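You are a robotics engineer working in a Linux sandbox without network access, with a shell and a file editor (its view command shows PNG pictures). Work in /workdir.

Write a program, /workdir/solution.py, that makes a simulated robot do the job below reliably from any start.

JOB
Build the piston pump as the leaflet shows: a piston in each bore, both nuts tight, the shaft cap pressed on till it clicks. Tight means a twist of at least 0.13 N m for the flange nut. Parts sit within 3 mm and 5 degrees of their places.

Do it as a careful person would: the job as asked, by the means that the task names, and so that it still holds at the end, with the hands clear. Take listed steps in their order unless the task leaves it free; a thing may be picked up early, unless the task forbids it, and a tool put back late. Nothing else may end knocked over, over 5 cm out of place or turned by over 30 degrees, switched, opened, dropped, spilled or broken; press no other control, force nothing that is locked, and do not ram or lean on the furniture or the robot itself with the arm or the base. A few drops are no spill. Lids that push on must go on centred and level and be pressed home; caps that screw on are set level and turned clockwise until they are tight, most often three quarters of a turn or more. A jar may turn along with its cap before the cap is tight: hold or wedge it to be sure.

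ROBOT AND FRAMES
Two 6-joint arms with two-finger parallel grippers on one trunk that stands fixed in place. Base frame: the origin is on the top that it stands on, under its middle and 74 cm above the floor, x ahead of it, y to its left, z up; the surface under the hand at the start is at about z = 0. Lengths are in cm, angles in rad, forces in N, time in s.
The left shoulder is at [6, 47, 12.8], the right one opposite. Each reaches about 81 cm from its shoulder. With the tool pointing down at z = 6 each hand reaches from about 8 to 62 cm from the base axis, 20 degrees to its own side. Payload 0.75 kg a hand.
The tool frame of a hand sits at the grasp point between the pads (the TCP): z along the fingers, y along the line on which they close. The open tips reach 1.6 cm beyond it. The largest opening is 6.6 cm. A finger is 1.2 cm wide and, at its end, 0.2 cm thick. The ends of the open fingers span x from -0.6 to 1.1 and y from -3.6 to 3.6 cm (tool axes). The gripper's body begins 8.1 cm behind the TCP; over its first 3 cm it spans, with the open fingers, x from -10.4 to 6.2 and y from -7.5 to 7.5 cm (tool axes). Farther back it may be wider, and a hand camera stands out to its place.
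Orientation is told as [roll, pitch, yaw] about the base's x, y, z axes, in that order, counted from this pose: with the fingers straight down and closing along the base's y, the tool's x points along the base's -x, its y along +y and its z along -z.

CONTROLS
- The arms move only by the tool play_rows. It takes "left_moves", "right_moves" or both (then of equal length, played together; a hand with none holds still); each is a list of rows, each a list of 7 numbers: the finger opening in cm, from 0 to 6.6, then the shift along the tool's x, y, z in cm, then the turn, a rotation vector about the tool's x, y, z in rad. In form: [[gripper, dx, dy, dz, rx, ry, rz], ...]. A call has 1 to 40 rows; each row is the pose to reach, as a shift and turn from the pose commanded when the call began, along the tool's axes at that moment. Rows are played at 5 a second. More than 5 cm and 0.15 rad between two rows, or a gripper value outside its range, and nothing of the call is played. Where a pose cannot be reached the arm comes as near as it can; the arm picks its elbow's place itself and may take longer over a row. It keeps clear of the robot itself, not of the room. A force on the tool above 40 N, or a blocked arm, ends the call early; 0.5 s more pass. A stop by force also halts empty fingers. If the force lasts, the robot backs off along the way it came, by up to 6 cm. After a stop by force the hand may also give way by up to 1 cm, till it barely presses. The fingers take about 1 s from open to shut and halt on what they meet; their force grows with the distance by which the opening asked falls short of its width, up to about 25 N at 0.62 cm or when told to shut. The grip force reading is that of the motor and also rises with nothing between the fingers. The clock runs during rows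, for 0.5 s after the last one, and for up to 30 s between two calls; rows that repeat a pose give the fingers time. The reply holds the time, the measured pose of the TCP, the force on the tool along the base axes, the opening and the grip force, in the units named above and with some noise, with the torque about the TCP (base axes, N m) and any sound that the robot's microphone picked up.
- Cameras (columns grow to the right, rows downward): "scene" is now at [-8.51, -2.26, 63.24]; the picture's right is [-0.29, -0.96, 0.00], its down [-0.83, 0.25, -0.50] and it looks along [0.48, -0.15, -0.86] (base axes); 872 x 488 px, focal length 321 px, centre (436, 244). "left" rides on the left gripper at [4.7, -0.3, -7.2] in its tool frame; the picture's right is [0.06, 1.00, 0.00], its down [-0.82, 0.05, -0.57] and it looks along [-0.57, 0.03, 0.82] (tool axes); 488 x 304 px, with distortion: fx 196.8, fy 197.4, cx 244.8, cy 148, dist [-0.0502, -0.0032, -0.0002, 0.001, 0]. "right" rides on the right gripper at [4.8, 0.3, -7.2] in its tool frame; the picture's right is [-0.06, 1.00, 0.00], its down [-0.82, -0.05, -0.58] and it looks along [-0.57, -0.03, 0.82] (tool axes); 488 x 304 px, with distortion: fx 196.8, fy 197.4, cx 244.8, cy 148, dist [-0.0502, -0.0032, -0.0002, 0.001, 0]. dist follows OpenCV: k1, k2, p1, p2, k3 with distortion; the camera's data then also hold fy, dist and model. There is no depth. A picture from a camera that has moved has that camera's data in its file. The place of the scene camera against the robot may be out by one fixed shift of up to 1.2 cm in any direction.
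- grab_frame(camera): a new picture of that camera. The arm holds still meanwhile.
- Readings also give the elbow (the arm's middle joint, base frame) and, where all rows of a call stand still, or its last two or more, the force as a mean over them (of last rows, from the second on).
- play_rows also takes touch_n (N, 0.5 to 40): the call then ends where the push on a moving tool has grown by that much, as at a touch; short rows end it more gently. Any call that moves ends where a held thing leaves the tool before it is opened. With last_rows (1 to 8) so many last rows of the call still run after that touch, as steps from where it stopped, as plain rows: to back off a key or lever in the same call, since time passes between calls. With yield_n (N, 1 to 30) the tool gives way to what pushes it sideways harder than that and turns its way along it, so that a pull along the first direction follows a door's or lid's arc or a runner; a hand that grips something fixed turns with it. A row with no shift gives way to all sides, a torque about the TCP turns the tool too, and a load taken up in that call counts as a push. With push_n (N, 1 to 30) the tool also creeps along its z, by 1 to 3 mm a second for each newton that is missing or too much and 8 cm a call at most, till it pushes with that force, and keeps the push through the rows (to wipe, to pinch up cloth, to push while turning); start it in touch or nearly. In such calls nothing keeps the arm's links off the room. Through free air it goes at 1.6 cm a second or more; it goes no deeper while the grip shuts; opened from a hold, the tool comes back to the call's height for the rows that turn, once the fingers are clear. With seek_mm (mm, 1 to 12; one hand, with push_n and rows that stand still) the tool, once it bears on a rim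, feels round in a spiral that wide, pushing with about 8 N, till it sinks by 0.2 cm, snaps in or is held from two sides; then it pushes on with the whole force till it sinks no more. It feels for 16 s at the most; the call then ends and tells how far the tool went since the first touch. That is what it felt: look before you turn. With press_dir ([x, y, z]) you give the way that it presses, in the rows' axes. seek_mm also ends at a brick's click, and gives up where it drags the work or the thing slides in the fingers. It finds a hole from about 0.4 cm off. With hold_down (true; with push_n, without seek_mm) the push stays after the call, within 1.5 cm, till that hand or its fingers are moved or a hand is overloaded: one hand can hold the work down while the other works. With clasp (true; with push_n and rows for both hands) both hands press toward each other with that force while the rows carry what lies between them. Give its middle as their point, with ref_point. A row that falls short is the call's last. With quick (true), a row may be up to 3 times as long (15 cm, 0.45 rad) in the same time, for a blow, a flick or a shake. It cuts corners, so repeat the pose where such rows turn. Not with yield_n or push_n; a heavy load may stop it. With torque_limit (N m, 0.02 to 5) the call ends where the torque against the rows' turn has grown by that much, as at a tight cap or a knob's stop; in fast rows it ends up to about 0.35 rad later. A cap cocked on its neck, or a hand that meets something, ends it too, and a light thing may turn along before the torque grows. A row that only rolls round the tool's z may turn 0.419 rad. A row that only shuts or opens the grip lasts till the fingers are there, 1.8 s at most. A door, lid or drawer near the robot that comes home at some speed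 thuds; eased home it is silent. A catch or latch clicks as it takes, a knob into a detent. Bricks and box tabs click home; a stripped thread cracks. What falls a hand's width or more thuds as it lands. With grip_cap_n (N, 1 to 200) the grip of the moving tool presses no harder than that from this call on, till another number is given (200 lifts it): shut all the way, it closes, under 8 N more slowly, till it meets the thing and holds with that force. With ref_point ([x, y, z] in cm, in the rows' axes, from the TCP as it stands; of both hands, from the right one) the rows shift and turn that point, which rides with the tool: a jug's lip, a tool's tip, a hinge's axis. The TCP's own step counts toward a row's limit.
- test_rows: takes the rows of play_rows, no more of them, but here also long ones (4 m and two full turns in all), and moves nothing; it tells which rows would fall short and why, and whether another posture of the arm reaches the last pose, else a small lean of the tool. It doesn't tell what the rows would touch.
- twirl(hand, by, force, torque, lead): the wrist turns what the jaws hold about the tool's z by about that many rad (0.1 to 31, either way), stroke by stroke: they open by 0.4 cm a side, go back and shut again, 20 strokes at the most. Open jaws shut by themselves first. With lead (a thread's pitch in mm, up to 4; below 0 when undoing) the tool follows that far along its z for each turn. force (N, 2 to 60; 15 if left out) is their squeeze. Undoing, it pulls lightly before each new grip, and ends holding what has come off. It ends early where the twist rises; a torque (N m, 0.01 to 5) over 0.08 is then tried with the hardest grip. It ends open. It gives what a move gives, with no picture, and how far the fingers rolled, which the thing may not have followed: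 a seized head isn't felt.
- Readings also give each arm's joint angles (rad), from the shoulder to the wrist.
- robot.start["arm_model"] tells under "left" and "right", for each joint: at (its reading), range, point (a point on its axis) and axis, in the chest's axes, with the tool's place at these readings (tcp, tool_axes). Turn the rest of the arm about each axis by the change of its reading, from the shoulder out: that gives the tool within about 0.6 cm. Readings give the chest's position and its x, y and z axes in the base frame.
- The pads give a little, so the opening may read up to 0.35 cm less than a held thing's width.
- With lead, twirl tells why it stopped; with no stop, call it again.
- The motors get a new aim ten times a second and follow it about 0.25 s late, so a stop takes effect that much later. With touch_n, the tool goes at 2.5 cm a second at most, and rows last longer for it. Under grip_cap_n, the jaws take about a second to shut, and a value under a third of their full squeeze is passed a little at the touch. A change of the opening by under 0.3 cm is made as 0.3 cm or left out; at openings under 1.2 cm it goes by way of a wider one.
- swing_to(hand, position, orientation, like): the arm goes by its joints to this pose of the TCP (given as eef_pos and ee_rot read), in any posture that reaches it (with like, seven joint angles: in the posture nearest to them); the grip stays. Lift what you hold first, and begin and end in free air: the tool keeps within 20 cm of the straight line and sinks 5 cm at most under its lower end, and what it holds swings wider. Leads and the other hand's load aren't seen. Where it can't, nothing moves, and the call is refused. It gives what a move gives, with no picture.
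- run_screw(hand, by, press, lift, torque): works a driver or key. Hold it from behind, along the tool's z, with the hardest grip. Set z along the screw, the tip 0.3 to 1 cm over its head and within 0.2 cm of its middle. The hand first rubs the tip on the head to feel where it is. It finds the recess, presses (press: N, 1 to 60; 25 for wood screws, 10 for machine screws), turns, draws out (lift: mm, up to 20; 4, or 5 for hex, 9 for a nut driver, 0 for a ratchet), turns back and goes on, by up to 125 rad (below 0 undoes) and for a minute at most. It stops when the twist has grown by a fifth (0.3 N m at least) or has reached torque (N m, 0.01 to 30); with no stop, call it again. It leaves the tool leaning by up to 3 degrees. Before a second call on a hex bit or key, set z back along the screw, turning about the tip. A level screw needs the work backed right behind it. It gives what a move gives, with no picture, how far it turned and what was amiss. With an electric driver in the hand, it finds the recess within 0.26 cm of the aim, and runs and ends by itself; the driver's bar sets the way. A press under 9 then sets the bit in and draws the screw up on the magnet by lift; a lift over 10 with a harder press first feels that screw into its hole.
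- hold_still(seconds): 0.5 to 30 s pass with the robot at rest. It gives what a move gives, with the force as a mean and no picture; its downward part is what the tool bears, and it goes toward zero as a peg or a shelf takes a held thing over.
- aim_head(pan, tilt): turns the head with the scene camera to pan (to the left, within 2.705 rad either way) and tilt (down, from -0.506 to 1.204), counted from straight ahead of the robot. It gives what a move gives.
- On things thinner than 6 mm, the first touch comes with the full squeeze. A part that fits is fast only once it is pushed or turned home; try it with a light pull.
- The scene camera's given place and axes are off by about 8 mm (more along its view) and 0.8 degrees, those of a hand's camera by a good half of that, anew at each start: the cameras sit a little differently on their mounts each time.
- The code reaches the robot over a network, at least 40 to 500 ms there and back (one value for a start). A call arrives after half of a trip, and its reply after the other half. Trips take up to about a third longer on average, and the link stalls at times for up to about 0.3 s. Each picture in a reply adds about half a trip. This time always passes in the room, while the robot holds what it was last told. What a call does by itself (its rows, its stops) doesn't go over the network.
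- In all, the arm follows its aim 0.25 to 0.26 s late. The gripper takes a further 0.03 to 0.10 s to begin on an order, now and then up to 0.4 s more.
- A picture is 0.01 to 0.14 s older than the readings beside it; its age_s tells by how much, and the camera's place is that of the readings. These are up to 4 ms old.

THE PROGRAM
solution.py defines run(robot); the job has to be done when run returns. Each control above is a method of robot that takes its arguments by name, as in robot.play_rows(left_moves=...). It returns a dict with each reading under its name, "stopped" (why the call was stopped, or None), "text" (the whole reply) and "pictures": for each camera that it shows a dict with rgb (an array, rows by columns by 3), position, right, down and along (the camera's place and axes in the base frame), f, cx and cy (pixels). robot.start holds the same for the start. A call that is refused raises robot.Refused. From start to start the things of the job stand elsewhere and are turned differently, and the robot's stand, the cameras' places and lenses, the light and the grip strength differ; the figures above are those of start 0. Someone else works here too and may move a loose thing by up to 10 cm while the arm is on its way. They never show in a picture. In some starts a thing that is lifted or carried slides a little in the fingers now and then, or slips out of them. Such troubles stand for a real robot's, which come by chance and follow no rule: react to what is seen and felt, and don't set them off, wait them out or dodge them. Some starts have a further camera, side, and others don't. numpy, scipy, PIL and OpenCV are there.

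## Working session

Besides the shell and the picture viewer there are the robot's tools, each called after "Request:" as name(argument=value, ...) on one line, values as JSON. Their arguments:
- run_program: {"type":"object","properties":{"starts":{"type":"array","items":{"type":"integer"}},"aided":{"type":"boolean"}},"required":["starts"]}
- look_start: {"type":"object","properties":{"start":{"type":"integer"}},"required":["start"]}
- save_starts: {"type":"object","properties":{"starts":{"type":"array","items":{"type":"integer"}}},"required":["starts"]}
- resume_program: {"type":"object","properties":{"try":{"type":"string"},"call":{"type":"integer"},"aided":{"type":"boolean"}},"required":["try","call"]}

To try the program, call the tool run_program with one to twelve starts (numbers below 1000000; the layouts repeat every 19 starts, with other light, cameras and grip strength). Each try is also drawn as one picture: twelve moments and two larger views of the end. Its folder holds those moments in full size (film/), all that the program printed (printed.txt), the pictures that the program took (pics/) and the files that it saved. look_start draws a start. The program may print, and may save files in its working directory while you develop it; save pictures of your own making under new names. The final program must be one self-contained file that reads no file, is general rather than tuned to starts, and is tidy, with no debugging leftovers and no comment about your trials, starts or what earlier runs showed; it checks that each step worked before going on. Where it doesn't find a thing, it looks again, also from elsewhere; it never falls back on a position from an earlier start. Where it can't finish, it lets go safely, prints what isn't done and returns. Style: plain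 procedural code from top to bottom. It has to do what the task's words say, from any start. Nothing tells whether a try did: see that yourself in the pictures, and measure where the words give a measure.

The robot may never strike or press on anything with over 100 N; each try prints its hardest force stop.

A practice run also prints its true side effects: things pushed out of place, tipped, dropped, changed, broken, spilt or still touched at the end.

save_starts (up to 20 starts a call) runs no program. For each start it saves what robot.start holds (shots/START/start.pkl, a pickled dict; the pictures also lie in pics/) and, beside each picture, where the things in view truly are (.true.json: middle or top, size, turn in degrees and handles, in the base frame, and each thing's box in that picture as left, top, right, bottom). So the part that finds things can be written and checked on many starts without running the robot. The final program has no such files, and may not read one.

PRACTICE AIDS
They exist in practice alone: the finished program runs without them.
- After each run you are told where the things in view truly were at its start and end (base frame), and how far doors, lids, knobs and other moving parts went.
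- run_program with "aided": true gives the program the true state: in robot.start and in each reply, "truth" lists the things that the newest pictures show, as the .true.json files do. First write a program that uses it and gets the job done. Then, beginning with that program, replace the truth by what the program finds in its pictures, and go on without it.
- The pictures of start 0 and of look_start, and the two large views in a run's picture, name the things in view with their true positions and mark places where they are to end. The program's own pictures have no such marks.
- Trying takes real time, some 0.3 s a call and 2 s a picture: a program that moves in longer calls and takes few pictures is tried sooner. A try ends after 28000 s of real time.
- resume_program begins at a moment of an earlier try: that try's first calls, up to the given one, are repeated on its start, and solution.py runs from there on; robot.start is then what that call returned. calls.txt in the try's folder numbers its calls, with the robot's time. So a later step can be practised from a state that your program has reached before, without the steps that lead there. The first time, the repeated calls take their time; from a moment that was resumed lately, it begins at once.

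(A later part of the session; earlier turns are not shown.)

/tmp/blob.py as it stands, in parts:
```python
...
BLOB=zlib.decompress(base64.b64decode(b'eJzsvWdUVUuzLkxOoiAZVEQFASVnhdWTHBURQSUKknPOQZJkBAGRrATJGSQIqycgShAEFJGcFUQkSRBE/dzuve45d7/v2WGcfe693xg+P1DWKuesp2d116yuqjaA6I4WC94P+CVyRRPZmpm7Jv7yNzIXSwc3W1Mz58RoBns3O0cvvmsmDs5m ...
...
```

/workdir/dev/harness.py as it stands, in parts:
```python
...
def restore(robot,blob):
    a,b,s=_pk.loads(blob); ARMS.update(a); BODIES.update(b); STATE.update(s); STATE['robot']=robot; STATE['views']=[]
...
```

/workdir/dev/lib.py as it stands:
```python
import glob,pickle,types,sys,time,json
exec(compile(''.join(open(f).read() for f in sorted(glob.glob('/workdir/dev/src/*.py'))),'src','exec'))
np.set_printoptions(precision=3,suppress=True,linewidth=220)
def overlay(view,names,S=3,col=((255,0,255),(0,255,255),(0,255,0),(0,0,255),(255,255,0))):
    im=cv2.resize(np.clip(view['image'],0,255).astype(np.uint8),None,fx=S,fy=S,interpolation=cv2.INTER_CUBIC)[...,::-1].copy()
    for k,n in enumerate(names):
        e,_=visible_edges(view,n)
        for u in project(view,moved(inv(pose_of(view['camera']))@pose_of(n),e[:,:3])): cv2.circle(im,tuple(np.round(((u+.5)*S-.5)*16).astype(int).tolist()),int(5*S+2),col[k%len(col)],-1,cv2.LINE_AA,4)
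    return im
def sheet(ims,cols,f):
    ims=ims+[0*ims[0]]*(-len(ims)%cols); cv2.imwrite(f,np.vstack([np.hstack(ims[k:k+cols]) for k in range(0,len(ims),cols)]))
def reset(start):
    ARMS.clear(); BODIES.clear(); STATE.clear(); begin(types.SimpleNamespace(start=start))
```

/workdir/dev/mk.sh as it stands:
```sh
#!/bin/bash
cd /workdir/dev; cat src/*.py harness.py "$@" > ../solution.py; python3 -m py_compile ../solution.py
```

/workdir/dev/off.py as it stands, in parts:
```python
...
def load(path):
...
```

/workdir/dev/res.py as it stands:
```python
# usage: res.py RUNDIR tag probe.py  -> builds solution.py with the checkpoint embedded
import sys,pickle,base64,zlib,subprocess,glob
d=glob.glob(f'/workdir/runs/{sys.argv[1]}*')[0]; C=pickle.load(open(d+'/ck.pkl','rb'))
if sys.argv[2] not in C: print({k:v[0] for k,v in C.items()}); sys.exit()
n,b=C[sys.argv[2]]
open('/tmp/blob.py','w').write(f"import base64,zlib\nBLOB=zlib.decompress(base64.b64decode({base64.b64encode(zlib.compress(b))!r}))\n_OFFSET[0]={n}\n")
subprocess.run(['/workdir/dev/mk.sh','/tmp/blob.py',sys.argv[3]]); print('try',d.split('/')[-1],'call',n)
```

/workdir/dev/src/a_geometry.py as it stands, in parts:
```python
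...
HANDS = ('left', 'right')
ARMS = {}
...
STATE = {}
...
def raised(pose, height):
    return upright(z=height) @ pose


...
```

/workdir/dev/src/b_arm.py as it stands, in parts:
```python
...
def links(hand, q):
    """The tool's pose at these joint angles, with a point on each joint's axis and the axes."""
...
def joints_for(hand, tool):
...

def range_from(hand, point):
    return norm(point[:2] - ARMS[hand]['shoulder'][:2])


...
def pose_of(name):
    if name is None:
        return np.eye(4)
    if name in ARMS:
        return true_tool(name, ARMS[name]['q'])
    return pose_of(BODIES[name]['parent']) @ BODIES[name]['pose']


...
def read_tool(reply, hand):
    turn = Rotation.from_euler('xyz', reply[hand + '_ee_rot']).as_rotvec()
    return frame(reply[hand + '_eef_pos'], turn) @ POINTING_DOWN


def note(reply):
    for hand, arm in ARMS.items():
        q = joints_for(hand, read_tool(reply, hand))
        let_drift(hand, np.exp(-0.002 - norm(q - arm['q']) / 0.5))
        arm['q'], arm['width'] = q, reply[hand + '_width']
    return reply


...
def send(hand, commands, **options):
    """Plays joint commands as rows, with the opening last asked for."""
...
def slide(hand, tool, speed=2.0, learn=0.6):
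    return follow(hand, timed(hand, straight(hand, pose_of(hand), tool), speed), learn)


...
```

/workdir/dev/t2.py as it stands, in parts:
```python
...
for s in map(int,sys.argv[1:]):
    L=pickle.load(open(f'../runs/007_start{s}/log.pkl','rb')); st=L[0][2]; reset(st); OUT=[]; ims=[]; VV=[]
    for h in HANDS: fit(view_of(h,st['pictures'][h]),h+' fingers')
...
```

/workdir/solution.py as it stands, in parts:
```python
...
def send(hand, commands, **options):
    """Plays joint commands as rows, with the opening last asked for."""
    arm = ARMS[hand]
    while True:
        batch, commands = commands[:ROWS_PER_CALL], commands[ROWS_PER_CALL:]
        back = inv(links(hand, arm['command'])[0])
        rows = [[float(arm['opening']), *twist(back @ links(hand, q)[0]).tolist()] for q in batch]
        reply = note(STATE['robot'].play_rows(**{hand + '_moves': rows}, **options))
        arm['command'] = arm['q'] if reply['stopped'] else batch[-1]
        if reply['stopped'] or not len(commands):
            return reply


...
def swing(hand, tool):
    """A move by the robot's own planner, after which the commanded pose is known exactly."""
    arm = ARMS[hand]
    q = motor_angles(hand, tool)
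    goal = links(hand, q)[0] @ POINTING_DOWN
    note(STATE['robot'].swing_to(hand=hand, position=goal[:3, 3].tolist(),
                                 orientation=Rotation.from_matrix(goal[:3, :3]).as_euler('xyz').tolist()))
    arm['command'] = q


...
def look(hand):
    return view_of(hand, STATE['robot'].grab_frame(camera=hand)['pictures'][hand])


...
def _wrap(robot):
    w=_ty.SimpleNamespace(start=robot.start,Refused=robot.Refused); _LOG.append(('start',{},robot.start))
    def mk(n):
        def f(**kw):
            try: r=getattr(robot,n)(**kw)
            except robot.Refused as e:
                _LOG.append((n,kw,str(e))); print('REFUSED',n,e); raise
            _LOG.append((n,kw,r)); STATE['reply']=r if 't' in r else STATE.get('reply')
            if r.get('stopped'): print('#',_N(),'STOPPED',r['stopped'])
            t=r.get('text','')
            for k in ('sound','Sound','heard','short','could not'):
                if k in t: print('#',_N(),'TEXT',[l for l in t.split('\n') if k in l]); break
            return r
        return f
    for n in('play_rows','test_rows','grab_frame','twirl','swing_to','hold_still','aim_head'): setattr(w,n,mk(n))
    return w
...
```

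```bash
cd /workdir/dev; cat > replay.py <<'EOF'
import sys,pickle,glob,types,os,io,contextlib
class Refused(Exception): pass
class End(BaseException): pass
def replay(run,patch=None,quiet=True,src=None):
    d=glob.glob(f'/workdir/runs/{run}*')[0]; L=pickle.load(open(d+'/log.pkl','rb')); it=iter(L[1:])
    robot=types.SimpleNamespace(start=L[0][2],Refused=Refused)
    def mk(n):
        def f(**kw):
            try: m,k,r=next(it)
            except StopIteration: raise End()
            if m!=n: print('DIVERGED',m,n); raise End()
            if isinstance(r,str): raise Refused(r)
            return r
        return f
    for n in('play_rows','test_rows','grab_frame','twirl','swing_to','hold_still','aim_head'): setattr(robot,n,mk(n))
    g={}; exec(compile(open(src or d+'/solution.py').read(),'sol','exec'),g)
    if patch: patch(g)
    os.makedirs('/tmp/rp',exist_ok=True); os.chdir('/tmp/rp')
    with contextlib.redirect_stdout(io.StringIO()) if quiet else contextlib.nullcontext():
        try: g['main'](g['_wrap'](robot))
        except End: pass
    return g
EOF
cat > r1.py <<'EOF'
from replay import *
import numpy as np
R=[]
def patch(g):
    sd=g['send']
    def s(hand,commands,**k):
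        a=g['ARMS'][hand]; q0,c0=a['q'].copy(),a['command'].copy(); r=sd(hand,commands,**k); R.append((g['_N'](),hand,a['held'],q0,c0,np.array(commands),a['q'].copy(),r[hand+'_force'])); return r
    g['send']=s; g['_flush']=lambda:None
for run in sys.argv[1:]: replay(run,patch)
pickle.dump(R,open('/tmp/R.pkl','wb'))
for n,h,held,q0,c0,C,q,f in R:
    if h=='left' and n>28: print(n,(held or '-')[:6].ljust(6),'%2d'%len(C),' | '.join('%5.0f %5.0f %5.1f'%((C[-1]-c0)[j]*1e3,(q-q0)[j]*1e3,(C[-1]-q)[j]*1e3) for j in range(6)))
EOF
python3 r1.py 008 009
```

```text
Traceback (most recent call last):
  File "/workdir/dev/r1.py", line 9, in <module>
    for run in sys.argv[1:]: replay(run,patch)
                             ~~~~~~^^^^^^^^^^^
  File "/workdir/dev/replay.py", line 20, in replay
    try: g['main'](g['_wrap'](robot))
         ~~~~~~~~~^^^^^^^^^^^^^^^^^^^
  File "sol", line 1220, in main
  File "sol", line 1050, in look_round
  File "sol", line 424, in follow
  File "/workdir/dev/r1.py", line 7, in s
    a=g['ARMS'][hand]; q0,c0=a['q'].copy(),a['command'].copy(); r=sd(hand,commands,**k); R.append((g['_N'](),hand,a['held'],q0,c0,np.array(commands),a['q'].copy(),r[hand+'_force'])); return r
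                                                                                                   ~^^^^^^
KeyError: '_N'
```

```bash
cd /workdir/dev; sed -i "s/g\['_N'\]()/len(g['_LOG'])-1+g.get('_OFFSET',[0])[0]/" r1.py; python3 r1.py 008 009
```

```text
31 -      14  -411  -407  -5.4 |   500   486  -2.1 |   422   411   4.1 |     2     3   1.0 |  -906  -898  -5.8 |   420   416   3.6
33 -       5     0    -5  -0.7 |    24    23  -2.6 |    30    29   4.2 |     9    10   0.1 |   -56   -57  -3.4 |     0    -1   3.5
35 -       1     0    -0  -1.3 |     9     4   0.5 |     0     5  -1.0 |     9    10   0.8 |     0    -3   1.4 |   -15    -6  -5.4
36 -       3     0    -0  -0.9 |     0     6  -5.8 |    34    27   5.6 |     0     2  -0.9 |   -58   -50  -7.0 |     0    -5  -0.1
37 -       1     0     0  -1.3 |     0     0  -6.0 |   -28    -4 -18.6 |     0    -1  -0.1 |    20     5   7.5 |     0     1  -1.2
39 -       3     0    -2  -0.0 |     0     0  -7.1 |     0    -6 -12.5 |     0     2  -2.0 |     0     8   1.1 |     0    -1  -1.1
41 valve   6     0    -1   0.6 |   -79   -44 -41.5 |   -63   -59 -15.9 |    -2    -4   1.1 |   125   120   5.7 |     5     2   1.3
43 valve  15  -836  -831  -5.2 |   376   341  -6.6 |  -607  -608 -14.8 |    -7    -7   2.8 |   279   284   0.6 |  -973  -964 -10.8
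45 valve   4     0    -1  -3.1 |    25    22  -2.8 |     0    -5 -10.8 |     2    -1   4.9 |   -11   -15   6.0 |    -7    -8  -6.6
46 valve   2     0     1  -3.7 |     4     9  -7.7 |     0    -0 -10.6 |     4     2   6.4 |    13    14   4.4 |     0     0  -6.9
47 valve   1     0    -0  -3.7 |     0     0  -8.1 |     0    -1  -9.9 |     0    -0   6.5 |     0     0   4.1 |     0    -0  -6.9
48 valve   1     0    -1  -2.9 |     0     1  -9.4 |     0    -2  -8.1 |     1     2   6.0 |     0     2   2.4 |     0    -2  -4.8
49 valve   1     0    -1  -1.8 |     0    -1  -8.7 |     0     1  -9.3 |     2     6   2.4 |     0    -2   4.1 |     0    -3  -1.3
51 valve   1     0    -1  -1.1 |     9     1  -1.6 |     0     2 -10.7 |     0     0   1.5 |     0    -3   7.4 |     0     0  -2.3
52 valve   1     0     0  -1.2 |     1     7  -7.4 |     0    -3  -8.1 |     6     6   1.6 |     0     4   3.4 |     0    -1  -1.2
53 valve   1     0     0  -1.2 |   -30    -0 -37.5 |     0    -0  -7.9 |    -3    -0  -1.1 |     0     0   3.1 |     0     0  -1.2
54 valve   1     0    -0  -1.1 |    -1     0 -39.0 |     0    -1  -6.7 |    -1    -0  -2.2 |     0     1   2.0 |     0    -0  -1.2
55 valve   1     0    -1  -0.2 |     0    -2 -36.7 |     0     3  -9.7 |    -1     1  -4.3 |     0    -2   4.3 |     0    -1   0.1
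57 valve   3     0    -1   0.1 |   -26   -23 -40.2 |    86    66   9.3 |     0     1  -3.7 |   -93   -86  -2.6 |     0    -3   2.1
58 valve   3     0     2  -2.2 |     0    -1 -39.0 |    20    22   6.9 |     0    -4  -0.0 |   -29   -32   0.3 |     0     1   0.7
59 valve   3     0    -0  -2.1 |    51     3   8.9 |     0     8  -1.4 |    -4    -3  -1.3 |    -3   -11   8.5 |     0     0   0.2
61 valve   3     0     0  -2.9 |     0    -1   7.9 |     0    -2   2.4 |     0     8  -8.6 |     0     8  -0.0 |     0    -1   0.8
62 -       6     0    -2  -1.3 |   -85   -29 -47.7 |  -106   -88 -15.7 |     0    -6  -2.3 |   132   125   6.8 |     4    -0   5.0
64 -      23  1273  1262   9.3 |  -802  -821 -28.5 |   219   197   5.1 |   -22   -21  -2.7 |   595   598   4.2 |   602   598   7.3
134 -      16  -626  -619  -2.5 |   605   594  -1.7 |   297   291   2.1 |     0    -1  -2.9 |  -872  -866  -4.9 |  -108  -102  -2.2
136 -       5     0    -1  -1.3 |    42    39   1.1 |     0     5  -4.3 |    14     8   3.7 |   -27   -33   3.4 |     0    -3   1.2
138 -       1     0    -1  -0.9 |     0     3  -2.8 |    20    14   2.2 |     0     1   3.3 |   -25   -18  -3.0 |     0    -2   3.1
139 -       1     0    -0  -0.9 |   -35    -0 -38.1 |     0     2   0.1 |     3     5   2.1 |    -2    -3  -2.1 |     0     4  -0.5
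140 -       1     0    -0  -0.7 |    -3    -2 -38.4 |     0     4  -3.6 |     0     2   0.6 |    -3    -4  -1.1 |     0    -3   2.5
141 -       1     0    -0  -0.5 |    -3    -0 -41.4 |     0    -1  -2.9 |     0    -1   1.8 |    -5     1  -6.8 |     0     0   2.1
142 -       1     0    -1   0.2 |    -1    -3 -39.4 |     0     1  -3.5 |     0     1   0.7 |    -1    -9   1.2 |     0    -1   3.6
143 -       3     0     0   0.2 |     0    -0 -39.3 |    39    37  -1.2 |     0    -1   1.2 |   -53   -55   2.6 |     0     8  -4.4
144 -       1     0     1  -0.6 |     0    -1 -38.3 |   -18    -5 -14.2 |     0     0   1.1 |     6     8   0.5 |   -10    -6  -8.5
146 -       3     0     0  -0.7 |     0    -2 -36.9 |     0    -4  -9.7 |     0     0   0.5 |     0     4  -2.5 |     0    -1  -3.4
148 retain  6     0    -1   1.0 |   -60   -58 -39.4 |   -62   -53 -19.5 |    -3    -1  -2.2 |   120   110   9.0 |    10     2   5.3
150 retain 14  -648  -646  -1.3 |   284   254 -10.6 |  -594  -602  -8.2 |    -2    -7   1.8 |   371   381  -2.8 |   101   103   5.1
152 retain  4     0    -1  -0.1 |     0     3 -12.7 |    51    36   5.0 |    10    12  -1.7 |   -41   -33  -5.6 |     0     4   1.9
153 retain  1     0    -0   0.0 |     0    -1 -11.9 |     0     4   1.0 |    -1     0  -3.4 |     0    -2  -3.6 |   -14    -7  -4.4
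154 retain  1     0     0  -0.3 |     0     1 -12.6 |     0    -0   1.0 |    -1     0  -4.5 |    -3    -3  -3.0 |     0    -5   0.4
155 retain  1     0    -1   0.3 |   -30    -2 -40.3 |     0     4  -2.8 |    -2    -5  -1.5 |     0    -1  -2.4 |    11     5   6.7
156 retain  1     0     0   0.3 |     0     1 -40.9 |     0     4  -6.7 |     5     1   2.9 |    -5   -14   6.8 |     0     6   0.2
158 retain  1     0    -0  -0.2 |    39     2  -3.1 |     0    -0  -7.8 |     0     5  -1.2 |     0    -0   5.1 |     0     0   0.3
159 retain  1     0     0  -0.3 |     2     5  -6.1 |     0    -2  -5.4 |    -4    -3  -2.4 |     0     2   3.4 |   -13    -4  -8.3
161 retain  3     0    -0  -0.8 |     0     2  -6.7 |    37    22   6.8 |     0    -1  -0.6 |   -34   -23  -5.8 |     0    -2  -4.2
162 retain  2     0     0  -1.2 |     0    -3  -4.0 |    10     5  11.9 |     0    -1   0.5 |   -13    -6 -12.1 |     0     0  -4.6
164 retain  3     0    -0  -0.6 |     0     4  -8.2 |     0     9   2.6 |     0     1  -0.7 |     0    -5  -5.6 |     0     1  -4.6
165 -       5     0    -0  -0.2 |   -46    -6 -48.7 |  -107   -91 -13.2 |     0    -1   0.7 |   114   104   4.4 |    11     6   0.9
167 -      13  -403  -401  -1.6 |  -948  -973 -22.4 |  1352  1334   3.5 |   -16   -13  -2.0 |  -406  -401  -1.1 |    34    31   3.4
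169 -       6     8     4   4.3 |    76    52   4.7 |    42    44  -0.9 |     0     0  -3.4 |   -84   -86   1.9 |     0     2   3.1
171 -       2     0     1   3.5 |    12    14   3.0 |     0     0  -3.0 |    -2     1  -5.8 |   -13   -11   2.3 |     0     1   2.7
172 -       3     0     3   0.8 |    44    45   2.7 |     0     0  -3.3 |    -2    -6  -2.1 |   -15   -13  -0.1 |     0     4  -1.3
174 -       3     0     0   0.8 |     0     1   1.7 |     0    -0  -3.6 |     0     0  -2.2 |     0     1   0.2 |     0    -1  -1.1
176 piston  6     0    -2   3.4 |  -112   -88 -21.9 |   -96   -82 -17.7 |     0     3  -4.7 |   168   159  10.2 |     0    -2   0.7
178 piston 14   450   450   2.8 |   986   969  -4.2 | -1459 -1457 -21.2 |     0     0  -3.5 |   492   498   6.4 |    14    18  -3.9
180 piston  3     0     1   0.1 |    17    21  -7.8 |     0   -11 -11.9 |    -8    -9  -0.7 |   -13    -3  -1.3 |     0     1  -4.0
181 piston  1     0    -1   0.7 |     0     1  -8.6 |     0    -2 -10.4 |     0    -3   1.9 |    16     6   9.0 |     0    -2  -2.3
182 piston  1     0    -0   1.1 |     0     1  -9.7 |     0    -1  -9.6 |     4     2   3.6 |     2     5   6.6 |     0    -3   0.9
183 piston  1     0    -0   1.1 |     0     2 -11.4 |     0    -4  -5.2 |     1     4   1.5 |     0    10  -3.8 |     0     0   0.6
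184 piston  1     0    -0   1.5 |     0     2 -13.1 |     0    -2  -3.1 |     0     1  -0.0 |    -3    -8   0.6 |     0    -0   1.0
186 piston  2     0    -0   0.8 |   -63   -27 -46.9 |   109    94   7.8 |    -6     0  -5.3 |   -94   -84  -6.8 |     0    -1   1.1
187 piston  3     0     0   0.7 |    -6    -5 -47.7 |     0    14  -5.8 |    -0    -4  -1.2 |     0   -10   3.3 |     0     0   0.9
188 piston  3     0     1   0.1 |   -12    -5 -54.9 |     0    -4  -1.9 |     0    -1  -0.6 |    -9    -1  -4.8 |     5     1   5.0
189 piston  2     0    -1   1.0 |    -2    -6 -51.5 |     0     2  -3.5 |     0    -1   0.0 |     0    -3  -2.0 |     0     3   1.9
190 piston  2     0     2  -0.9 |    -5    -6 -50.1 |     0     2  -5.9 |     5     5   0.1 |    12     6   3.5 |     0     7  -4.9
192 piston  2     0     0  -0.7 |     0     1 -49.7 |    30    18   5.9 |    -9    -4  -5.3 |   -32   -20  -8.7 |     0     2  -4.6
193 piston  3     0    -1   0.2 |     0    -6 -43.8 |    26    25   7.1 |     0     0  -5.3 |   -27   -27  -8.5 |     0    -1  -3.5
194 piston  4     0     1  -0.9 |     0   -18 -25.6 |    37    44   0.1 |     0     2  -7.4 |   -38   -45  -1.6 |    -7    -8  -2.1
```

```bash
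cd /workdir/dev; cat > p4.py <<'EOF'
def main(robot):
    restore(robot,BLOB); h='left'; a=ARMS[h]
    def show(t,r): print(t,r['t'],((a['command']-a['q'])*1e3).round(1),r[h+'_eef_pos'],r[h+'_ee_rot'])
    slide(h,raised(pose_of(h),2),1.0)
    for k in range(12): show('hold',note(robot.hold_still(seconds=0.5)))
    for k in range(10): show('rows',send(h,[a['command']]))
    for j in (4,3):
      for s in (1,-1):
        for k in range(10):
            c=a['command'].copy(); c[j]+=s*0.002; show('j%d%+d'%(j,s),send(h,[c]))
    print(STATE['reply']['text'])
EOF
python3 res.py 008 retainer p4.py
```

```text
try 008_start0 call 166
```

Request:
resume_program(try="008_start0", call=166)

```text
start 0: the program ran to its end; ended at 312 s after 63 calls; force stops 0; side effects: none; picture: runs/010_start0/film.png
truly, at the start (base frame, cm): valve plate middle [43.1, 32.2, 2.7], turned -99.0 degrees; cylinder barrel middle [9.4, -13.6, 2.5], turned -91.0 degrees; guide collar middle [19.4, -20.8, 1.9], turned -91.0 degrees; retainer plate middle [41.8, 23.8, 2.6], turned -99.0 degrees; piston middle [5.6, 26.7, 3.6], turned -106.0 degrees; piston middle [4.5, 22.9, 3.6], turned -106.0 degrees; piston middle [3.4, 19.0, 3.6], turned -106.0 degrees; piston middle [2.3, 15.2, 3.6], turned -106.0 degrees; piston middle [8.9, 23.7, 3.6], turned -106.0 degrees; piston middle [7.8, 19.9, 3.6], turned -106.0 degrees; piston middle [6.7, 16.0, 3.6], turned -106.0 degrees; drive shaft middle [19.2, -31.8, 6.6], turned -91.0 degrees; thrust plate middle [40.5, 15.4, 2.7], turned -99.0 degrees; shaft bearing middle [19.1, -26.3, 1.8], turned -91.0 degrees; pump housing middle [31.3, -31.8, 4.9], turned -99.0 degrees; flange nut middle [14.6, -20.7, 1.9], turned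 -91.0 degrees
truly, at the end (base frame, cm): valve plate middle [23.5, 0.0, 4.3], turned -88.0 degrees; cylinder barrel middle [23.5, 0.0, 7.1], turned -89.0 degrees; guide collar middle [23.5, 0.0, 9.3], turned -89.0 degrees; retainer plate middle [23.5, 0.0, 9.8], turned -141.0 degrees; piston middle [5.6, 26.7, 3.6], turned -106.0 degrees; piston middle [4.5, 22.9, 3.6], turned -106.0 degrees; piston middle [3.4, 19.0, 3.6], turned -106.0 degrees; piston middle [2.3, 15.2, 3.6], turned -106.0 degrees; piston middle [8.9, 23.7, 3.6], turned -106.0 degrees; piston middle [7.8, 19.9, 3.6], turned -106.0 degrees; piston middle [6.7, 16.0, 3.6], turned -106.0 degrees; drive shaft middle [19.2, -31.8, 6.6], turned -91.0 degrees; thrust plate middle [40.5, 15.4, 2.7], turned -99.0 degrees; shaft bearing middle [19.1, -26.3, 1.8], turned -91.0 degrees; pump housing middle [31.3, -31.8, 4.9], turned -99.0 degrees; flange nut middle [14.6, -20.7, 1.9], turned -91.0 degrees
] [0.036, -0.04, -1.267]
j3+1 293.3 [ -0.5 -28.4  -0.9   2.1  -6.1   3.6] [22.93, -1.35, 16.55] [0.036, -0.04, -1.267]
j3+1 294.3 [ -0.6 -26.5  -3.7   4.3  -3.1   1.6] [22.93, -1.35, 16.56] [0.036, -0.042, -1.269]
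j3+1 295.4 [ -0.1 -27.5  -2.1   5.1  -4.8   4. ] [22.93, -1.35, 16.56] [0.037, -0.041, -1.267]
j3+1 296.5 [ -0.5 -27.8  -0.9   7.2  -5.6   3.6] [22.95, -1.35, 16.58] [0.037, -0.041, -1.267]
j3+1 297.6 [ -0.7 -27.2  -2.9   6.3   1.8   3.7] [23.05, -1.43, 16.56] [0.04, -0.047, -1.267]
j3+1 298.7 [ -0.1 -25.5  -6.2   6.3   5.4   4.5] [23.06, -1.43, 16.55] [0.042, -0.049, -1.267]
j3+1 299.8 [ -0.5 -27.3  -3.4  -0.7   2.6   4.1] [23.25, -1.37, 16.55] [0.051, -0.047, -1.267]
j3+1 300.9 [ -0.6 -26.7  -4.6   1.4   3.4   2.1] [23.25, -1.36, 16.54] [0.051, -0.047, -1.269]
j3-1 302.0 [ -0.6 -26.7  -4.3  -0.6   3.    2. ] [23.25, -1.36, 16.55] [0.051, -0.047, -1.269]
j3-1 303.1 [ -0.5 -26.1  -6.3  -2.6   4.4   2.2] [23.24, -1.35, 16.52] [0.051, -0.047, -1.269]
j3-1 304.1 [  0.1 -25.3  -8.1  -0.8   0.3   2.6] [23.1, -1.27, 16.5] [0.047, -0.042, -1.269]
j3-1 305.1 [ -0.5 -25.2  -7.2  -0.7  -0.7   1.9] [23.09, -1.27, 16.53] [0.045, -0.042, -1.269]
j3-1 306.3 [ -0.4 -25.7  -5.1  -2.7  -2.4   1.9] [23.09, -1.28, 16.57] [0.045, -0.042, -1.269]
j3-1 307.4 [  0.  -24.3  -6.4  -5.7  -0.4   2.4] [23.09, -1.29, 16.6] [0.046, -0.044, -1.269]
j3-1 308.4 [  0.1 -25.2  -4.3  -7.7  -1.7   2.5] [23.09, -1.31, 16.62] [0.046, -0.044, -1.269]
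j3-1 309.5 [ -0.  -23.2  -7.5  -3.7   1.5   2.4] [22.98, -1.34, 16.62] [0.04, -0.046, -1.269]
j3-1 310.6 [  0.2 -26.3  -2.4  -0.7  -1.6   2.4] [22.89, -1.42, 16.61] [0.035, -0.045, -1.269]
j3-1 311.7 [  0.2 -25.9  -3.5  -2.7  -0.9   2.4] [22.89, -1.41, 16.6] [0.035, -0.045, -1.269]
t: 311.7
left_eef_pos: [22.89, -1.41, 16.6]
left_ee_rot: [0.035, -0.045, -1.269]
left_force: [2.1, -4.0, 2.7]
left_wrist_torque: [0.07, 0.02, -0.01]
left_width: 6.6
left_grasp_force: 0.0
left_joint angles: [1.248, 0.532, 0.0, 1.007, -0.035, 1.557, -0.019]
left_elbow: [12.5, 27.71, 35.61]
right_eef_pos: [31.08, -46.08, 36.57]
right_ee_rot: [0.019, -0.026, 0.035]
right_force: [1.1, 0.4, 0.2]
right_wrist_torque: [-0.01, 0.01, 0.01]
right_width: 3.97
right_grasp_force: 0.0
right_joint angles: [0.021, -0.272, 0.0, 1.388, 0.023, 2.002, -0.005]
right_elbow: [3.69, -47.0, 43.29]
left joints allow a turn about the tool's z of: [2.967, -2.967]
chest position: [0.0, -0.0, 12.8]
chest axes: [[1.0, 0.0, 0.0], [0.0, 1.0, 0.0], [0.0, 0.0, 1.0]]
head pan, tilt: [-0.293, 1.044]
```

```bash
cd /workdir/runs; head -50 010_start0/printed.txt
```

```text
hold 242.3 [  0.4 -44.8 -16.3   0.8   6.7   2.8] [22.8, -1.4, 15.24] [0.031, -0.021, -1.269]
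hold 243.7 [ -0.1 -44.3 -14.9   0.8   6.8   2.4] [22.83, -1.42, 15.31] [0.031, -0.023, -1.269]
hold 245.1 [  0.2 -42.8 -14.8   0.9   7.2   2.6] [22.82, -1.43, 15.39] [0.031, -0.025, -1.269]
hold 246.4 [ -0.3 -41.8 -13.9   0.9   6.2   2.1] [22.84, -1.42, 15.47] [0.031, -0.026, -1.269]
hold 247.8 [ -0.2 -40.4 -14.5   1.    7.5   2.2] [22.84, -1.43, 15.52] [0.031, -0.028, -1.269]
hold 249.2 [  0.6 -40.8 -12.2  -1.1   5.6   3. ] [22.84, -1.44, 15.57] [0.033, -0.028, -1.269]
hold 250.6 [  0.4 -40.1 -11.5  -1.    5.2   2.8] [22.85, -1.44, 15.63] [0.033, -0.029, -1.269]
hold 251.9 [  0.9 -37.9 -14.   -2.    8.5   3.4] [22.85, -1.45, 15.67] [0.034, -0.032, -1.269]
hold 253.3 [  1.  -38.7 -10.9  -2.    6.2   3.4] [22.85, -1.47, 15.72] [0.034, -0.032, -1.269]
hold 254.7 [  1.  -37.9 -11.   -2.    6.5   3.5] [22.85, -1.47, 15.76] [0.034, -0.033, -1.269]
hold 256.1 [  1.1 -37.3 -10.6  -2.    5.5   3.5] [22.84, -1.46, 15.8] [0.034, -0.033, -1.269]
hold 257.4 [  0.7 -35.6 -12.3  -0.9   7.4   3.2] [22.84, -1.46, 15.84] [0.033, -0.035, -1.269]
rows 258.5 [  0.6 -34.7 -12.3  -0.9   6.7   3. ] [22.84, -1.44, 15.88] [0.033, -0.035, -1.269]
rows 259.7 [  0.6 -34.7 -11.6  -0.9   6.    3. ] [22.84, -1.44, 15.9] [0.033, -0.035, -1.269]
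rows 260.8 [  0.6 -34.8 -10.6  -0.9   5.    3. ] [22.84, -1.44, 15.93] [0.033, -0.035, -1.269]
rows 261.8 [  0.4 -35.  -10.   -0.9   6.6   2.9] [22.86, -1.48, 15.94] [0.033, -0.037, -1.269]
rows 262.9 [  0.4 -35.   -8.9  -0.9   5.5   2.8] [22.86, -1.48, 15.97] [0.033, -0.037, -1.269]
rows 264.0 [  0.4 -35.   -8.2  -0.9   4.9   2.8] [22.86, -1.48, 15.99] [0.033, -0.037, -1.269]
rows 265.0 [  0.6 -34.5  -8.5  -0.9   4.6   2.9] [22.85, -1.47, 16.01] [0.033, -0.037, -1.269]
rows 266.1 [  0.5 -33.6  -9.4  -0.9   5.5   3. ] [22.85, -1.47, 16.03] [0.033, -0.038, -1.269]
rows 267.1 [  0.5 -33.6  -8.7  -0.9   4.9   2.9] [22.85, -1.47, 16.05] [0.033, -0.038, -1.269]
rows 268.2 [  0.2 -33.9  -7.5  -0.9   4.    2.5] [22.87, -1.47, 16.07] [0.033, -0.038, -1.269]
j4+1 269.4 [  0.2 -33.9  -6.8  -0.8   5.3   2.5] [22.87, -1.47, 16.09] [0.033, -0.038, -1.269]
j4+1 270.5 [  0.1 -32.5  -8.5  -0.9   5.6   2.4] [22.85, -1.4, 16.11] [0.033, -0.036, -1.269]
j4+1 271.6 [  0.  -32.5  -7.7  -0.9   5.9   2.2] [22.85, -1.38, 16.13] [0.033, -0.035, -1.269]
j4+1 272.6 [  0.1 -32.   -8.   -0.9   7.6   2.4] [22.84, -1.37, 16.15] [0.033, -0.035, -1.269]
j4+1 273.7 [  0.3 -31.4  -8.6  -0.9   9.6   2.5] [22.83, -1.36, 16.16] [0.033, -0.035, -1.269]
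j4+1 274.8 [  0.2 -30.4 -10.2  -1.    9.2   2.3] [22.81, -1.28, 16.16] [0.033, -0.032, -1.269]
j4+1 276.0 [  0.1 -30.   -9.9  -1.   10.5   2.2] [22.81, -1.27, 16.19] [0.033, -0.032, -1.269]
j4+1 277.1 [  0.3 -29.9  -9.7  -1.1  10.1   4.3] [22.79, -1.23, 16.2] [0.033, -0.03, -1.267]
j4+1 278.1 [  0.1 -28.6 -11.8  -1.1  13.    4.1] [22.79, -1.2, 16.2] [0.033, -0.03, -1.267]
j4+1 279.2 [  0.2 -28.1 -12.8  -1.1  15.4   4.3] [22.78, -1.19, 16.2] [0.033, -0.03, -1.267]
j4-1 280.3 [  0.1 -29.  -11.2  -1.1  10.7   4.1] [22.78, -1.17, 16.2] [0.033, -0.028, -1.267]
j4-1 281.3 [  0.8 -29.7  -9.6  -1.2   2.8   4.6] [22.72, -1.1, 16.21] [0.033, -0.023, -1.267]
j4-1 282.4 [  0.6 -28.9  -9.5  -1.2   1.    4.4] [22.73, -1.1, 16.25] [0.033, -0.024, -1.267]
j4-1 283.5 [  0.3 -29.7  -8.   -1.2  -1.8   4.1] [22.75, -1.11, 16.26] [0.033, -0.024, -1.267]
j4-1 284.6 [  0.2 -28.5  -8.7  -1.1  -2.3   4. ] [22.76, -1.12, 16.3] [0.033, -0.026, -1.267]
j4-1 285.7 [  0.1 -27.4  -8.6  -1.    0.6   3.1] [22.79, -1.21, 16.36] [0.033, -0.032, -1.268]
j4-1 286.8 [ -0.2 -27.3  -9.6  -1.    2.4   4. ] [22.82, -1.26, 16.34] [0.033, -0.035, -1.267]
j4-1 287.9 [ -0.2 -27.3  -9.2  -1.    0.1   4. ] [22.82, -1.26, 16.35] [0.033, -0.035, -1.267]
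j4-1 289.0 [  0.2 -26.7  -8.3  -0.9  -1.5   4.3] [22.81, -1.29, 16.41] [0.033, -0.037, -1.267]
j4-1 290.0 [  0.3 -27.6  -5.4  -0.9  -5.5   4.4] [22.81, -1.31, 16.45] [0.033, -0.037, -1.267]
j3+1 291.1 [ -0.4 -27.7  -3.9   1.1  -5.8   3.7] [22.85, -1.32, 16.49] [0.033, -0.038, -1.267]
j3+1 292.2 [ -0.5 -28.4  -1.2   0.1  -5.8   3.6] [22.93, -1.35, 16.54] [0.036, -0.04, -1.267]
j3+1 293.3 [ -0.5 -28.4  -0.9   2.1  -6.1   3.6] [22.93, -1.35, 16.55] [0.036, -0.04, -1.267]
j3+1 294.3 [ -0.6 -26.5  -3.7   4.3  -3.1   1.6] [22.93, -1.35, 16.56] [0.036, -0.042, -1.269]
j3+1 295.4 [ -0.1 -27.5  -2.1   5.1  -4.8   4. ] [22.93, -1.35, 16.56] [0.037, -0.041, -1.267]
j3+1 296.5 [ -0.5 -27.8  -0.9   7.2  -5.6   3.6] [22.95, -1.35, 16.58] [0.037, -0.041, -1.267]
j3+1 297.6 [ -0.7 -27.2  -2.9   6.3   1.8   3.7] [23.05, -1.43, 16.56] [0.04, -0.047, -1.267]
j3+1 298.7 [ -0.1 -25.5  -6.2   6.3   5.4   4.5] [23.06, -1.43, 16.55] [0.042, -0.049, -1.267]
```

```bash
cd /workdir/runs/009_start0; head -32 printed.txt | cut -c1-150; ls *.jpg | tr '\n' ' '; cat > /workdir/dev/mc.py <<'EOF'
# mc.py out cols scale x0 y0 x1 y1 files : montage of crops
import sys,cv2,numpy as np
o,c,s=sys.argv[1],int(sys.argv[2]),float(sys.argv[3]); x0,y0,x1,y1=map(int,sys.argv[4:8]); I=[]
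for f in sys.argv[8:]:
    im=cv2.resize(cv2.imread(f)[y0:y1,x0:x1],None,fx=s,fy=s,interpolation=cv2.INTER_CUBIC); cv2.putText(im,f[-22:-4],(4,16),0,0.55,(0,255,255),1); I.append(im)
I+=[0*I[0]]*(-len(I)%c); cv2.imwrite(o,np.vstack([np.hstack(I[k:k+c]) for k in range(0,len(I),c)]))
EOF
python3 /workdir/dev/mc.py /tmp/m.png 3 1.3 360 100 720 440 o170.jpg o175.jpg o177.jpg o179.jpg o185.jpg o191.jpg
```

```text
MOVE piston 1 left cost 0.75 tilt 0.00
  travel 167 miss [-0.003  0.05  -0.504  0.021 -0.001  0.001] lead [ -2 -22   3  -2  -1   3] [-0.6, -4.6, 0.9]
  look 168
    fit piston rack  0.65/0.77 [ 0.071  0.063  0.082  0.001 -0.003  0.   ]
    fit piston 1     0.65/0.84 [ 0.004  0.002 -0.028  0.     0.001  0.001]
    step 169 [ 0.043 -0.083 -2.342] -> [-0.048 -0.032 -0.107  0.009  0.001  0.   ] dq [  4  52  44   0 -86   2]
  look 170
    fit left fingers 0.78/1.00 [-0.001 -0.002  0.001 -0.    -0.    -0.   ]
    fit piston rack  0.68/0.74 [ 0.011 -0.012  0.006 -0.     0.     0.   ]
    fit piston 1     0.68/0.80 [ 0.016 -0.001 -0.035  0.     0.     0.   ]
    step 171 [-0.06  -0.079 -0.389] -> [-0.082  0.064 -0.086  0.006  0.001  0.   ] dq [  1  14   0   1 -11   1]
    step 172 [-0.082  0.064 -0.986] -> [-0.035 -0.    -0.049 -0.027 -0.002 -0.002] dq [  3  45   0  -6 -13   4]
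    step: none [-0.035 -0.    -0.049 -0.027 -0.002 -0.002]
  look 173
  grip 174 0 -> width 1.43 force 24.6 dq [ 0  1  0  0  1 -1] [0.0, 1.3, 4.4]
  look 175
  look 177
    fit piston 1     0.60/0.87 [-0.032 -0.019 -0.007 -0.005  0.013 -0.   ]
== checkpoint piston 1 taken call 177 t 254.1 cpu 1
  travel 178 miss [-0.085 -0.128  0.424 -0.01  -0.004  0.004] lead [  3  -4 -21  -4   6  -4] [-4.9, 9.5, -4.0]
  look 179
    fit piston 1     0.68/0.87 [ 0.032  0.024 -0.077  0.004  0.    -0.   ]
    fit base         0.82/0.27 [-0.014  0.021 -0.044  0.001  0.001 -0.002]
    fit retainer     0.88/0.87 [-0.023 -0.025  0.019  0.001 -0.004 -0.   ]
    fit barrel       0.53/0.15 [-0.002 -0.027  0.004  0.002 -0.002  0.   ]
    step 180 [-0.122 -0.149 -0.811] -> [-0.072  0.199 -0.077 -0.011 -0.014  0.001] dq [  1  21 -11  -9  -3   1]
    step 181 [-0.072  0.199 -0.077] -> [ 0.063  0.127 -0.084 -0.015 -0.018 -0.   ] dq [-1  1 -2 -3  6 -2]
    step 182 [ 0.063  0.127 -0.084] -> [ 0.062  0.016 -0.06  -0.021 -0.017 -0.003] dq [ 0  1 -1  2  5 -3]
    step 183 [ 0.062  0.016 -0.06 ] -> [ 0.041 -0.174 -0.108 -0.029 -0.017 -0.003] dq [ 0  2 -4  4 10  0]
    step 184 [ 0.041 -0.174 -0.108] -> [-0.067  0.045 -0.077 -0.022 -0.013 -0.003] dq [ 0  2 -2  1 -8  0]
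  look 185
    fit piston 1     0.61/0.85 [-0.05  -0.007 -0.034 -0.001  0.014 -0.   ]
o168.jpg o170.jpg o173.jpg o175.jpg o177.jpg o179.jpg o185.jpg o191.jpg o195.jpg 
```

View /tmp/m.png

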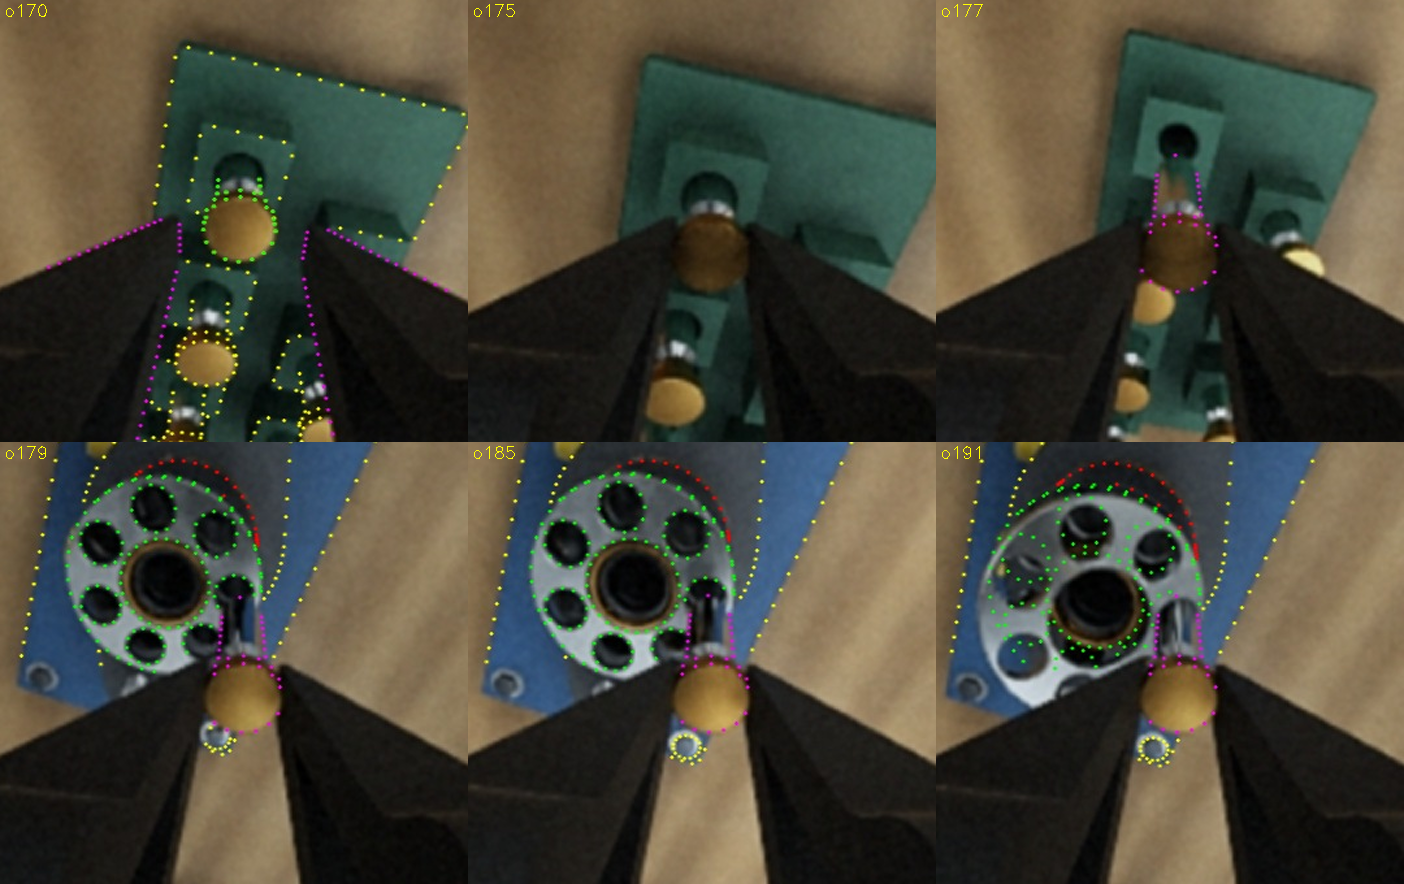

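```bash
cd /workdir/dev; cat > r2.py <<'EOF'
from lib import *
import glob
rows=[]
for f in sorted(glob.glob('../runs/00[789]_*/log.pkl')):
    L=pickle.load(open(f,'rb')); reset(L[0][2]); D={h:[] for h in HANDS}
    for n,kw,r in L:
        if isinstance(r,dict) and 't' in r:
            for h in HANDS:
                j=np.delete(r[h+'_joint angles'] if h+'_joint angles' in r else r[h+'_joint_angles'],2); q=joints_for(h,read_tool(r,h)); sg=np.array([-1,1,1,-1,1,-1]) if h=='left' else np.ones(6)
                D[h].append(np.r_[q-j*sg,links(h,j*sg)[0][:3,3]-r[h+'_eef_pos']])
    for h in HANDS: print(f[8:18],h,(np.mean(D[h],0)*1e3).round(1),(np.std(D[h],0)*1e3).round(1))
print(L[3][2]['pictures'] .keys() if 'pictures' in L[3][2] else 0); p=L[0][2]['pictures']['left']; print({k:v for k,v in p.items() if k!='rgb'}); print([k for k in L[0][2]])
for n,kw,r in L:
    if n=='grab_frame': print({k:v for k,v in r['pictures']['left'].items() if k!='rgb'}, r['text'], list(r)); break
EOF
python3 r2.py
```

```text
007_start0 left [ -0.1  -1.5   0.9  -0.1  -0.3  -0.8  25.8  -8.6 -14.8] [ 0.7  0.6  0.8  0.8  0.8  0.7 23.8 31.8 17.5]
007_start0 right [ -0.   -1.4   0.5   0.4  -0.1   0.5  27.3   4.7 -28.7] [ 1.   0.7  1.3  0.8  1.1  1.  32.  32.9 24.9]
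007_start1 left [ -0.1  -1.6   0.8  -0.3  -0.2  -1.3  31.1  -2.7 -28.3] [ 0.8  0.7  0.9  0.8  1.1  0.9 27.3 25.8 27.7]
007_start1 right [ -0.2  -1.4   0.6  -0.2  -0.1   0.8  24.8  19.7 -23. ] [ 0.7  0.8  0.8  0.8  0.8  1.  20.9 19.9 27.2]
007_start4 left [  0.1  -1.5   0.8  -0.3   0.1  -0.8  41.9  -8.3 -23.8] [ 0.9  0.8  0.9  0.6  1.2  0.7 26.2 28.7 34.3]
007_start4 right [ -0.2  -1.2   0.6   0.1   0.1   0.4  26.6  10.5 -12.7] [ 0.6  0.6  0.9  0.6  1.   1.1 21.9 19.7 22.1]
007_start6 left [ -0.2  -1.7   1.2   0.1  -0.3  -0.8  37.5  -5.5 -15.1] [ 0.9  1.   1.2  0.8  0.9  0.7 26.8 25.8 27. ]
007_start6 right [  0.6  -1.5   0.6  -0.6   0.3   1.4  40.2  11.2 -26.8] [ 0.8  0.7  1.1  0.5  1.   0.7 19.2 29.3 21.8]
007_start9 left [ -0.   -1.5   0.8   0.2  -0.3  -0.6  24.2 -20.7 -26.4] [ 0.7  0.8  1.   0.6  1.   0.9 12.3 24.  29. ]
007_start9 right [  0.1  -1.2  -0.2  -0.2   0.8   1.2  45.9   7.8 -29.7] [ 0.4  2.2  4.   0.5  2.4  0.7 23.4 13.8 28.3]
008_start0 left [ -0.1  -1.6   1.1   0.1  -0.   -0.6  30.2 -10.  -28.9] [ 1.   0.9  1.2  0.8  1.   1.1 26.5 25.3 35.4]
008_start0 right [ -0.2  -1.6   0.8  -0.2  -0.1   0.5  15.1  22.4 -36.8] [ 0.9  0.9  1.2  0.9  1.   1.1 27.6 24.9 31.9]Traceback (most recent call last):
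  File "/workdir/dev/r2.py", line 5, in <module>
    L=pickle.load(open(f,'rb')); reset(L[0][2]); D={h:[] for h in HANDS}
                                 ~~~~~^^^^^^^^^
  File "/workdir/dev/lib.py", line 13, in reset
    ARMS.clear(); BODIES.clear(); STATE.clear(); begin(types.SimpleNamespace(start=start))
                                                 ~~~~~^^^^^^^^^^^^^^^^^^^^^^^^^^^^^^^^^^^^
  File "src", line 387, in begin
KeyError: 'right'
```

```bash
cd /workdir/dev; cat > r3.py <<'EOF'
from replay import *
import numpy as np
np.set_printoptions(precision=2,suppress=True,linewidth=200)
R=[]
def patch(g):
    sd=g['send']
    def s(hand,commands,**k):
        a=g['ARMS'][hand]; q0,c0=a['q'].copy(),a['command'].copy(); r=sd(hand,commands,**k); T,P,_=g['links'](hand,a['q'])
        R.append((run,hand,a['held'],q0,c0,np.array(commands),a['q'].copy(),r[hand+'_force'],g['range_from'](hand,P[3]),g['range_from'](hand,T[:3,3]))); return r
    g['send']=s; g['_flush']=lambda:None
for run in sys.argv[1:]: replay(run,patch)
for j in range(6):
  for sg in (1,-1):
    X=[]
    for run,h,held,q0,c0,C,q,f,rw,rt in R:
        if len(C)>=3 and sg*(C[-1]-C[-3])[j]>0.004 and sg*(C[-1]-C[-2])[j]>0 and sg*(q-q0)[j]>0.012 and not held and abs((C[-1]-q)[j])<0.1: X.append((rw,np.sin(q[1]+q[2]),(C[-1]-q)[j]*1e3,abs((C[-1]-C[-2])[j])*1e3))
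    X=np.array(X); A=np.c_[np.ones(len(X)),X[:,0]-35]; c=np.linalg.lstsq(A,X[:,2],rcond=None)[0]
    print(j,sg,len(X),c,'rms %.1f'%np.std(X[:,2]-A@c))
    if j in(1,2): print(X[np.argsort(X[:,0])][:,[0,2]].round().astype(int).T)
EOF
python3 r3.py 007_start0 007_start4 007_start18 008 009
```

```text
0 1 31 [ 3.765 -0.063] rms 3.8
0 -1 33 [-3.946  0.067] rms 2.8
1 1 31 [ 0.114 -0.403] rms 4.8
[[21 22 25 30 30 33 33 34 34 34 34 34 35 35 35 35 35 35 36 37 37 37 37 37 37 37 38 40 40 42 43]
 [ 5  3  3  2  3 14 13 12  0 -1 -3  1  0 -1 -6 -3 -2 -8  1 -5 -1  4 -3 -2 -2 -5 -5 -3 -2 -2  1]]
1 -1 27 [-18.881   0.336] rms 19.1
[[ 21  24  24  24  24  24  24  24  24  24  25  25  25  25  26  26  26  26  26  26  26  26  26  29  45  51  51]
 [-22 -24 -24 -25 -24 -23 -26 -23 -24 -24 -12 -22 -28 -18 -18 -21 -22 -25 -25 -24 -22 -26 -21 -29  70 -48 -45]]
2 1 33 [1.317 0.031] rms 3.5
[[ 21  21  24  24  24  24  24  24  24  24  25  25  26  26  26  26  26  26  26  26  26  29  30  34  34  34  37  38  39  40  40  42  42]
 [  3  -1   4   7   2  -2   4   3   5   1  -1   5 -10  -1  -1   1   2   1  -5   2  -3   2   0   0   0   5   2  -4   6   4   4  -1   2]]
2 -1 24 [-13.778  -0.063] rms 4.9
[[ 25  33  33  34  34  35  35  35  35  35  35  36  37  37  37  37  37  37  37  38  51  51  51  51]
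 [-18 -14 -15 -12 -21 -15 -15  -6 -10 -13  -1 -21  -6 -17 -22 -18 -15 -14  -9  -9 -16 -17 -13 -17]]Traceback (most recent call last):
  File "/workdir/dev/r3.py", line 17, in <module>
    X=np.array(X); A=np.c_[np.ones(len(X)),X[:,0]-35]; c=np.linalg.lstsq(A,X[:,2],rcond=None)[0]
                                           ~^^^^^
IndexError: too many indices for array: array is 1-dimensional, but 2 were indexed
```

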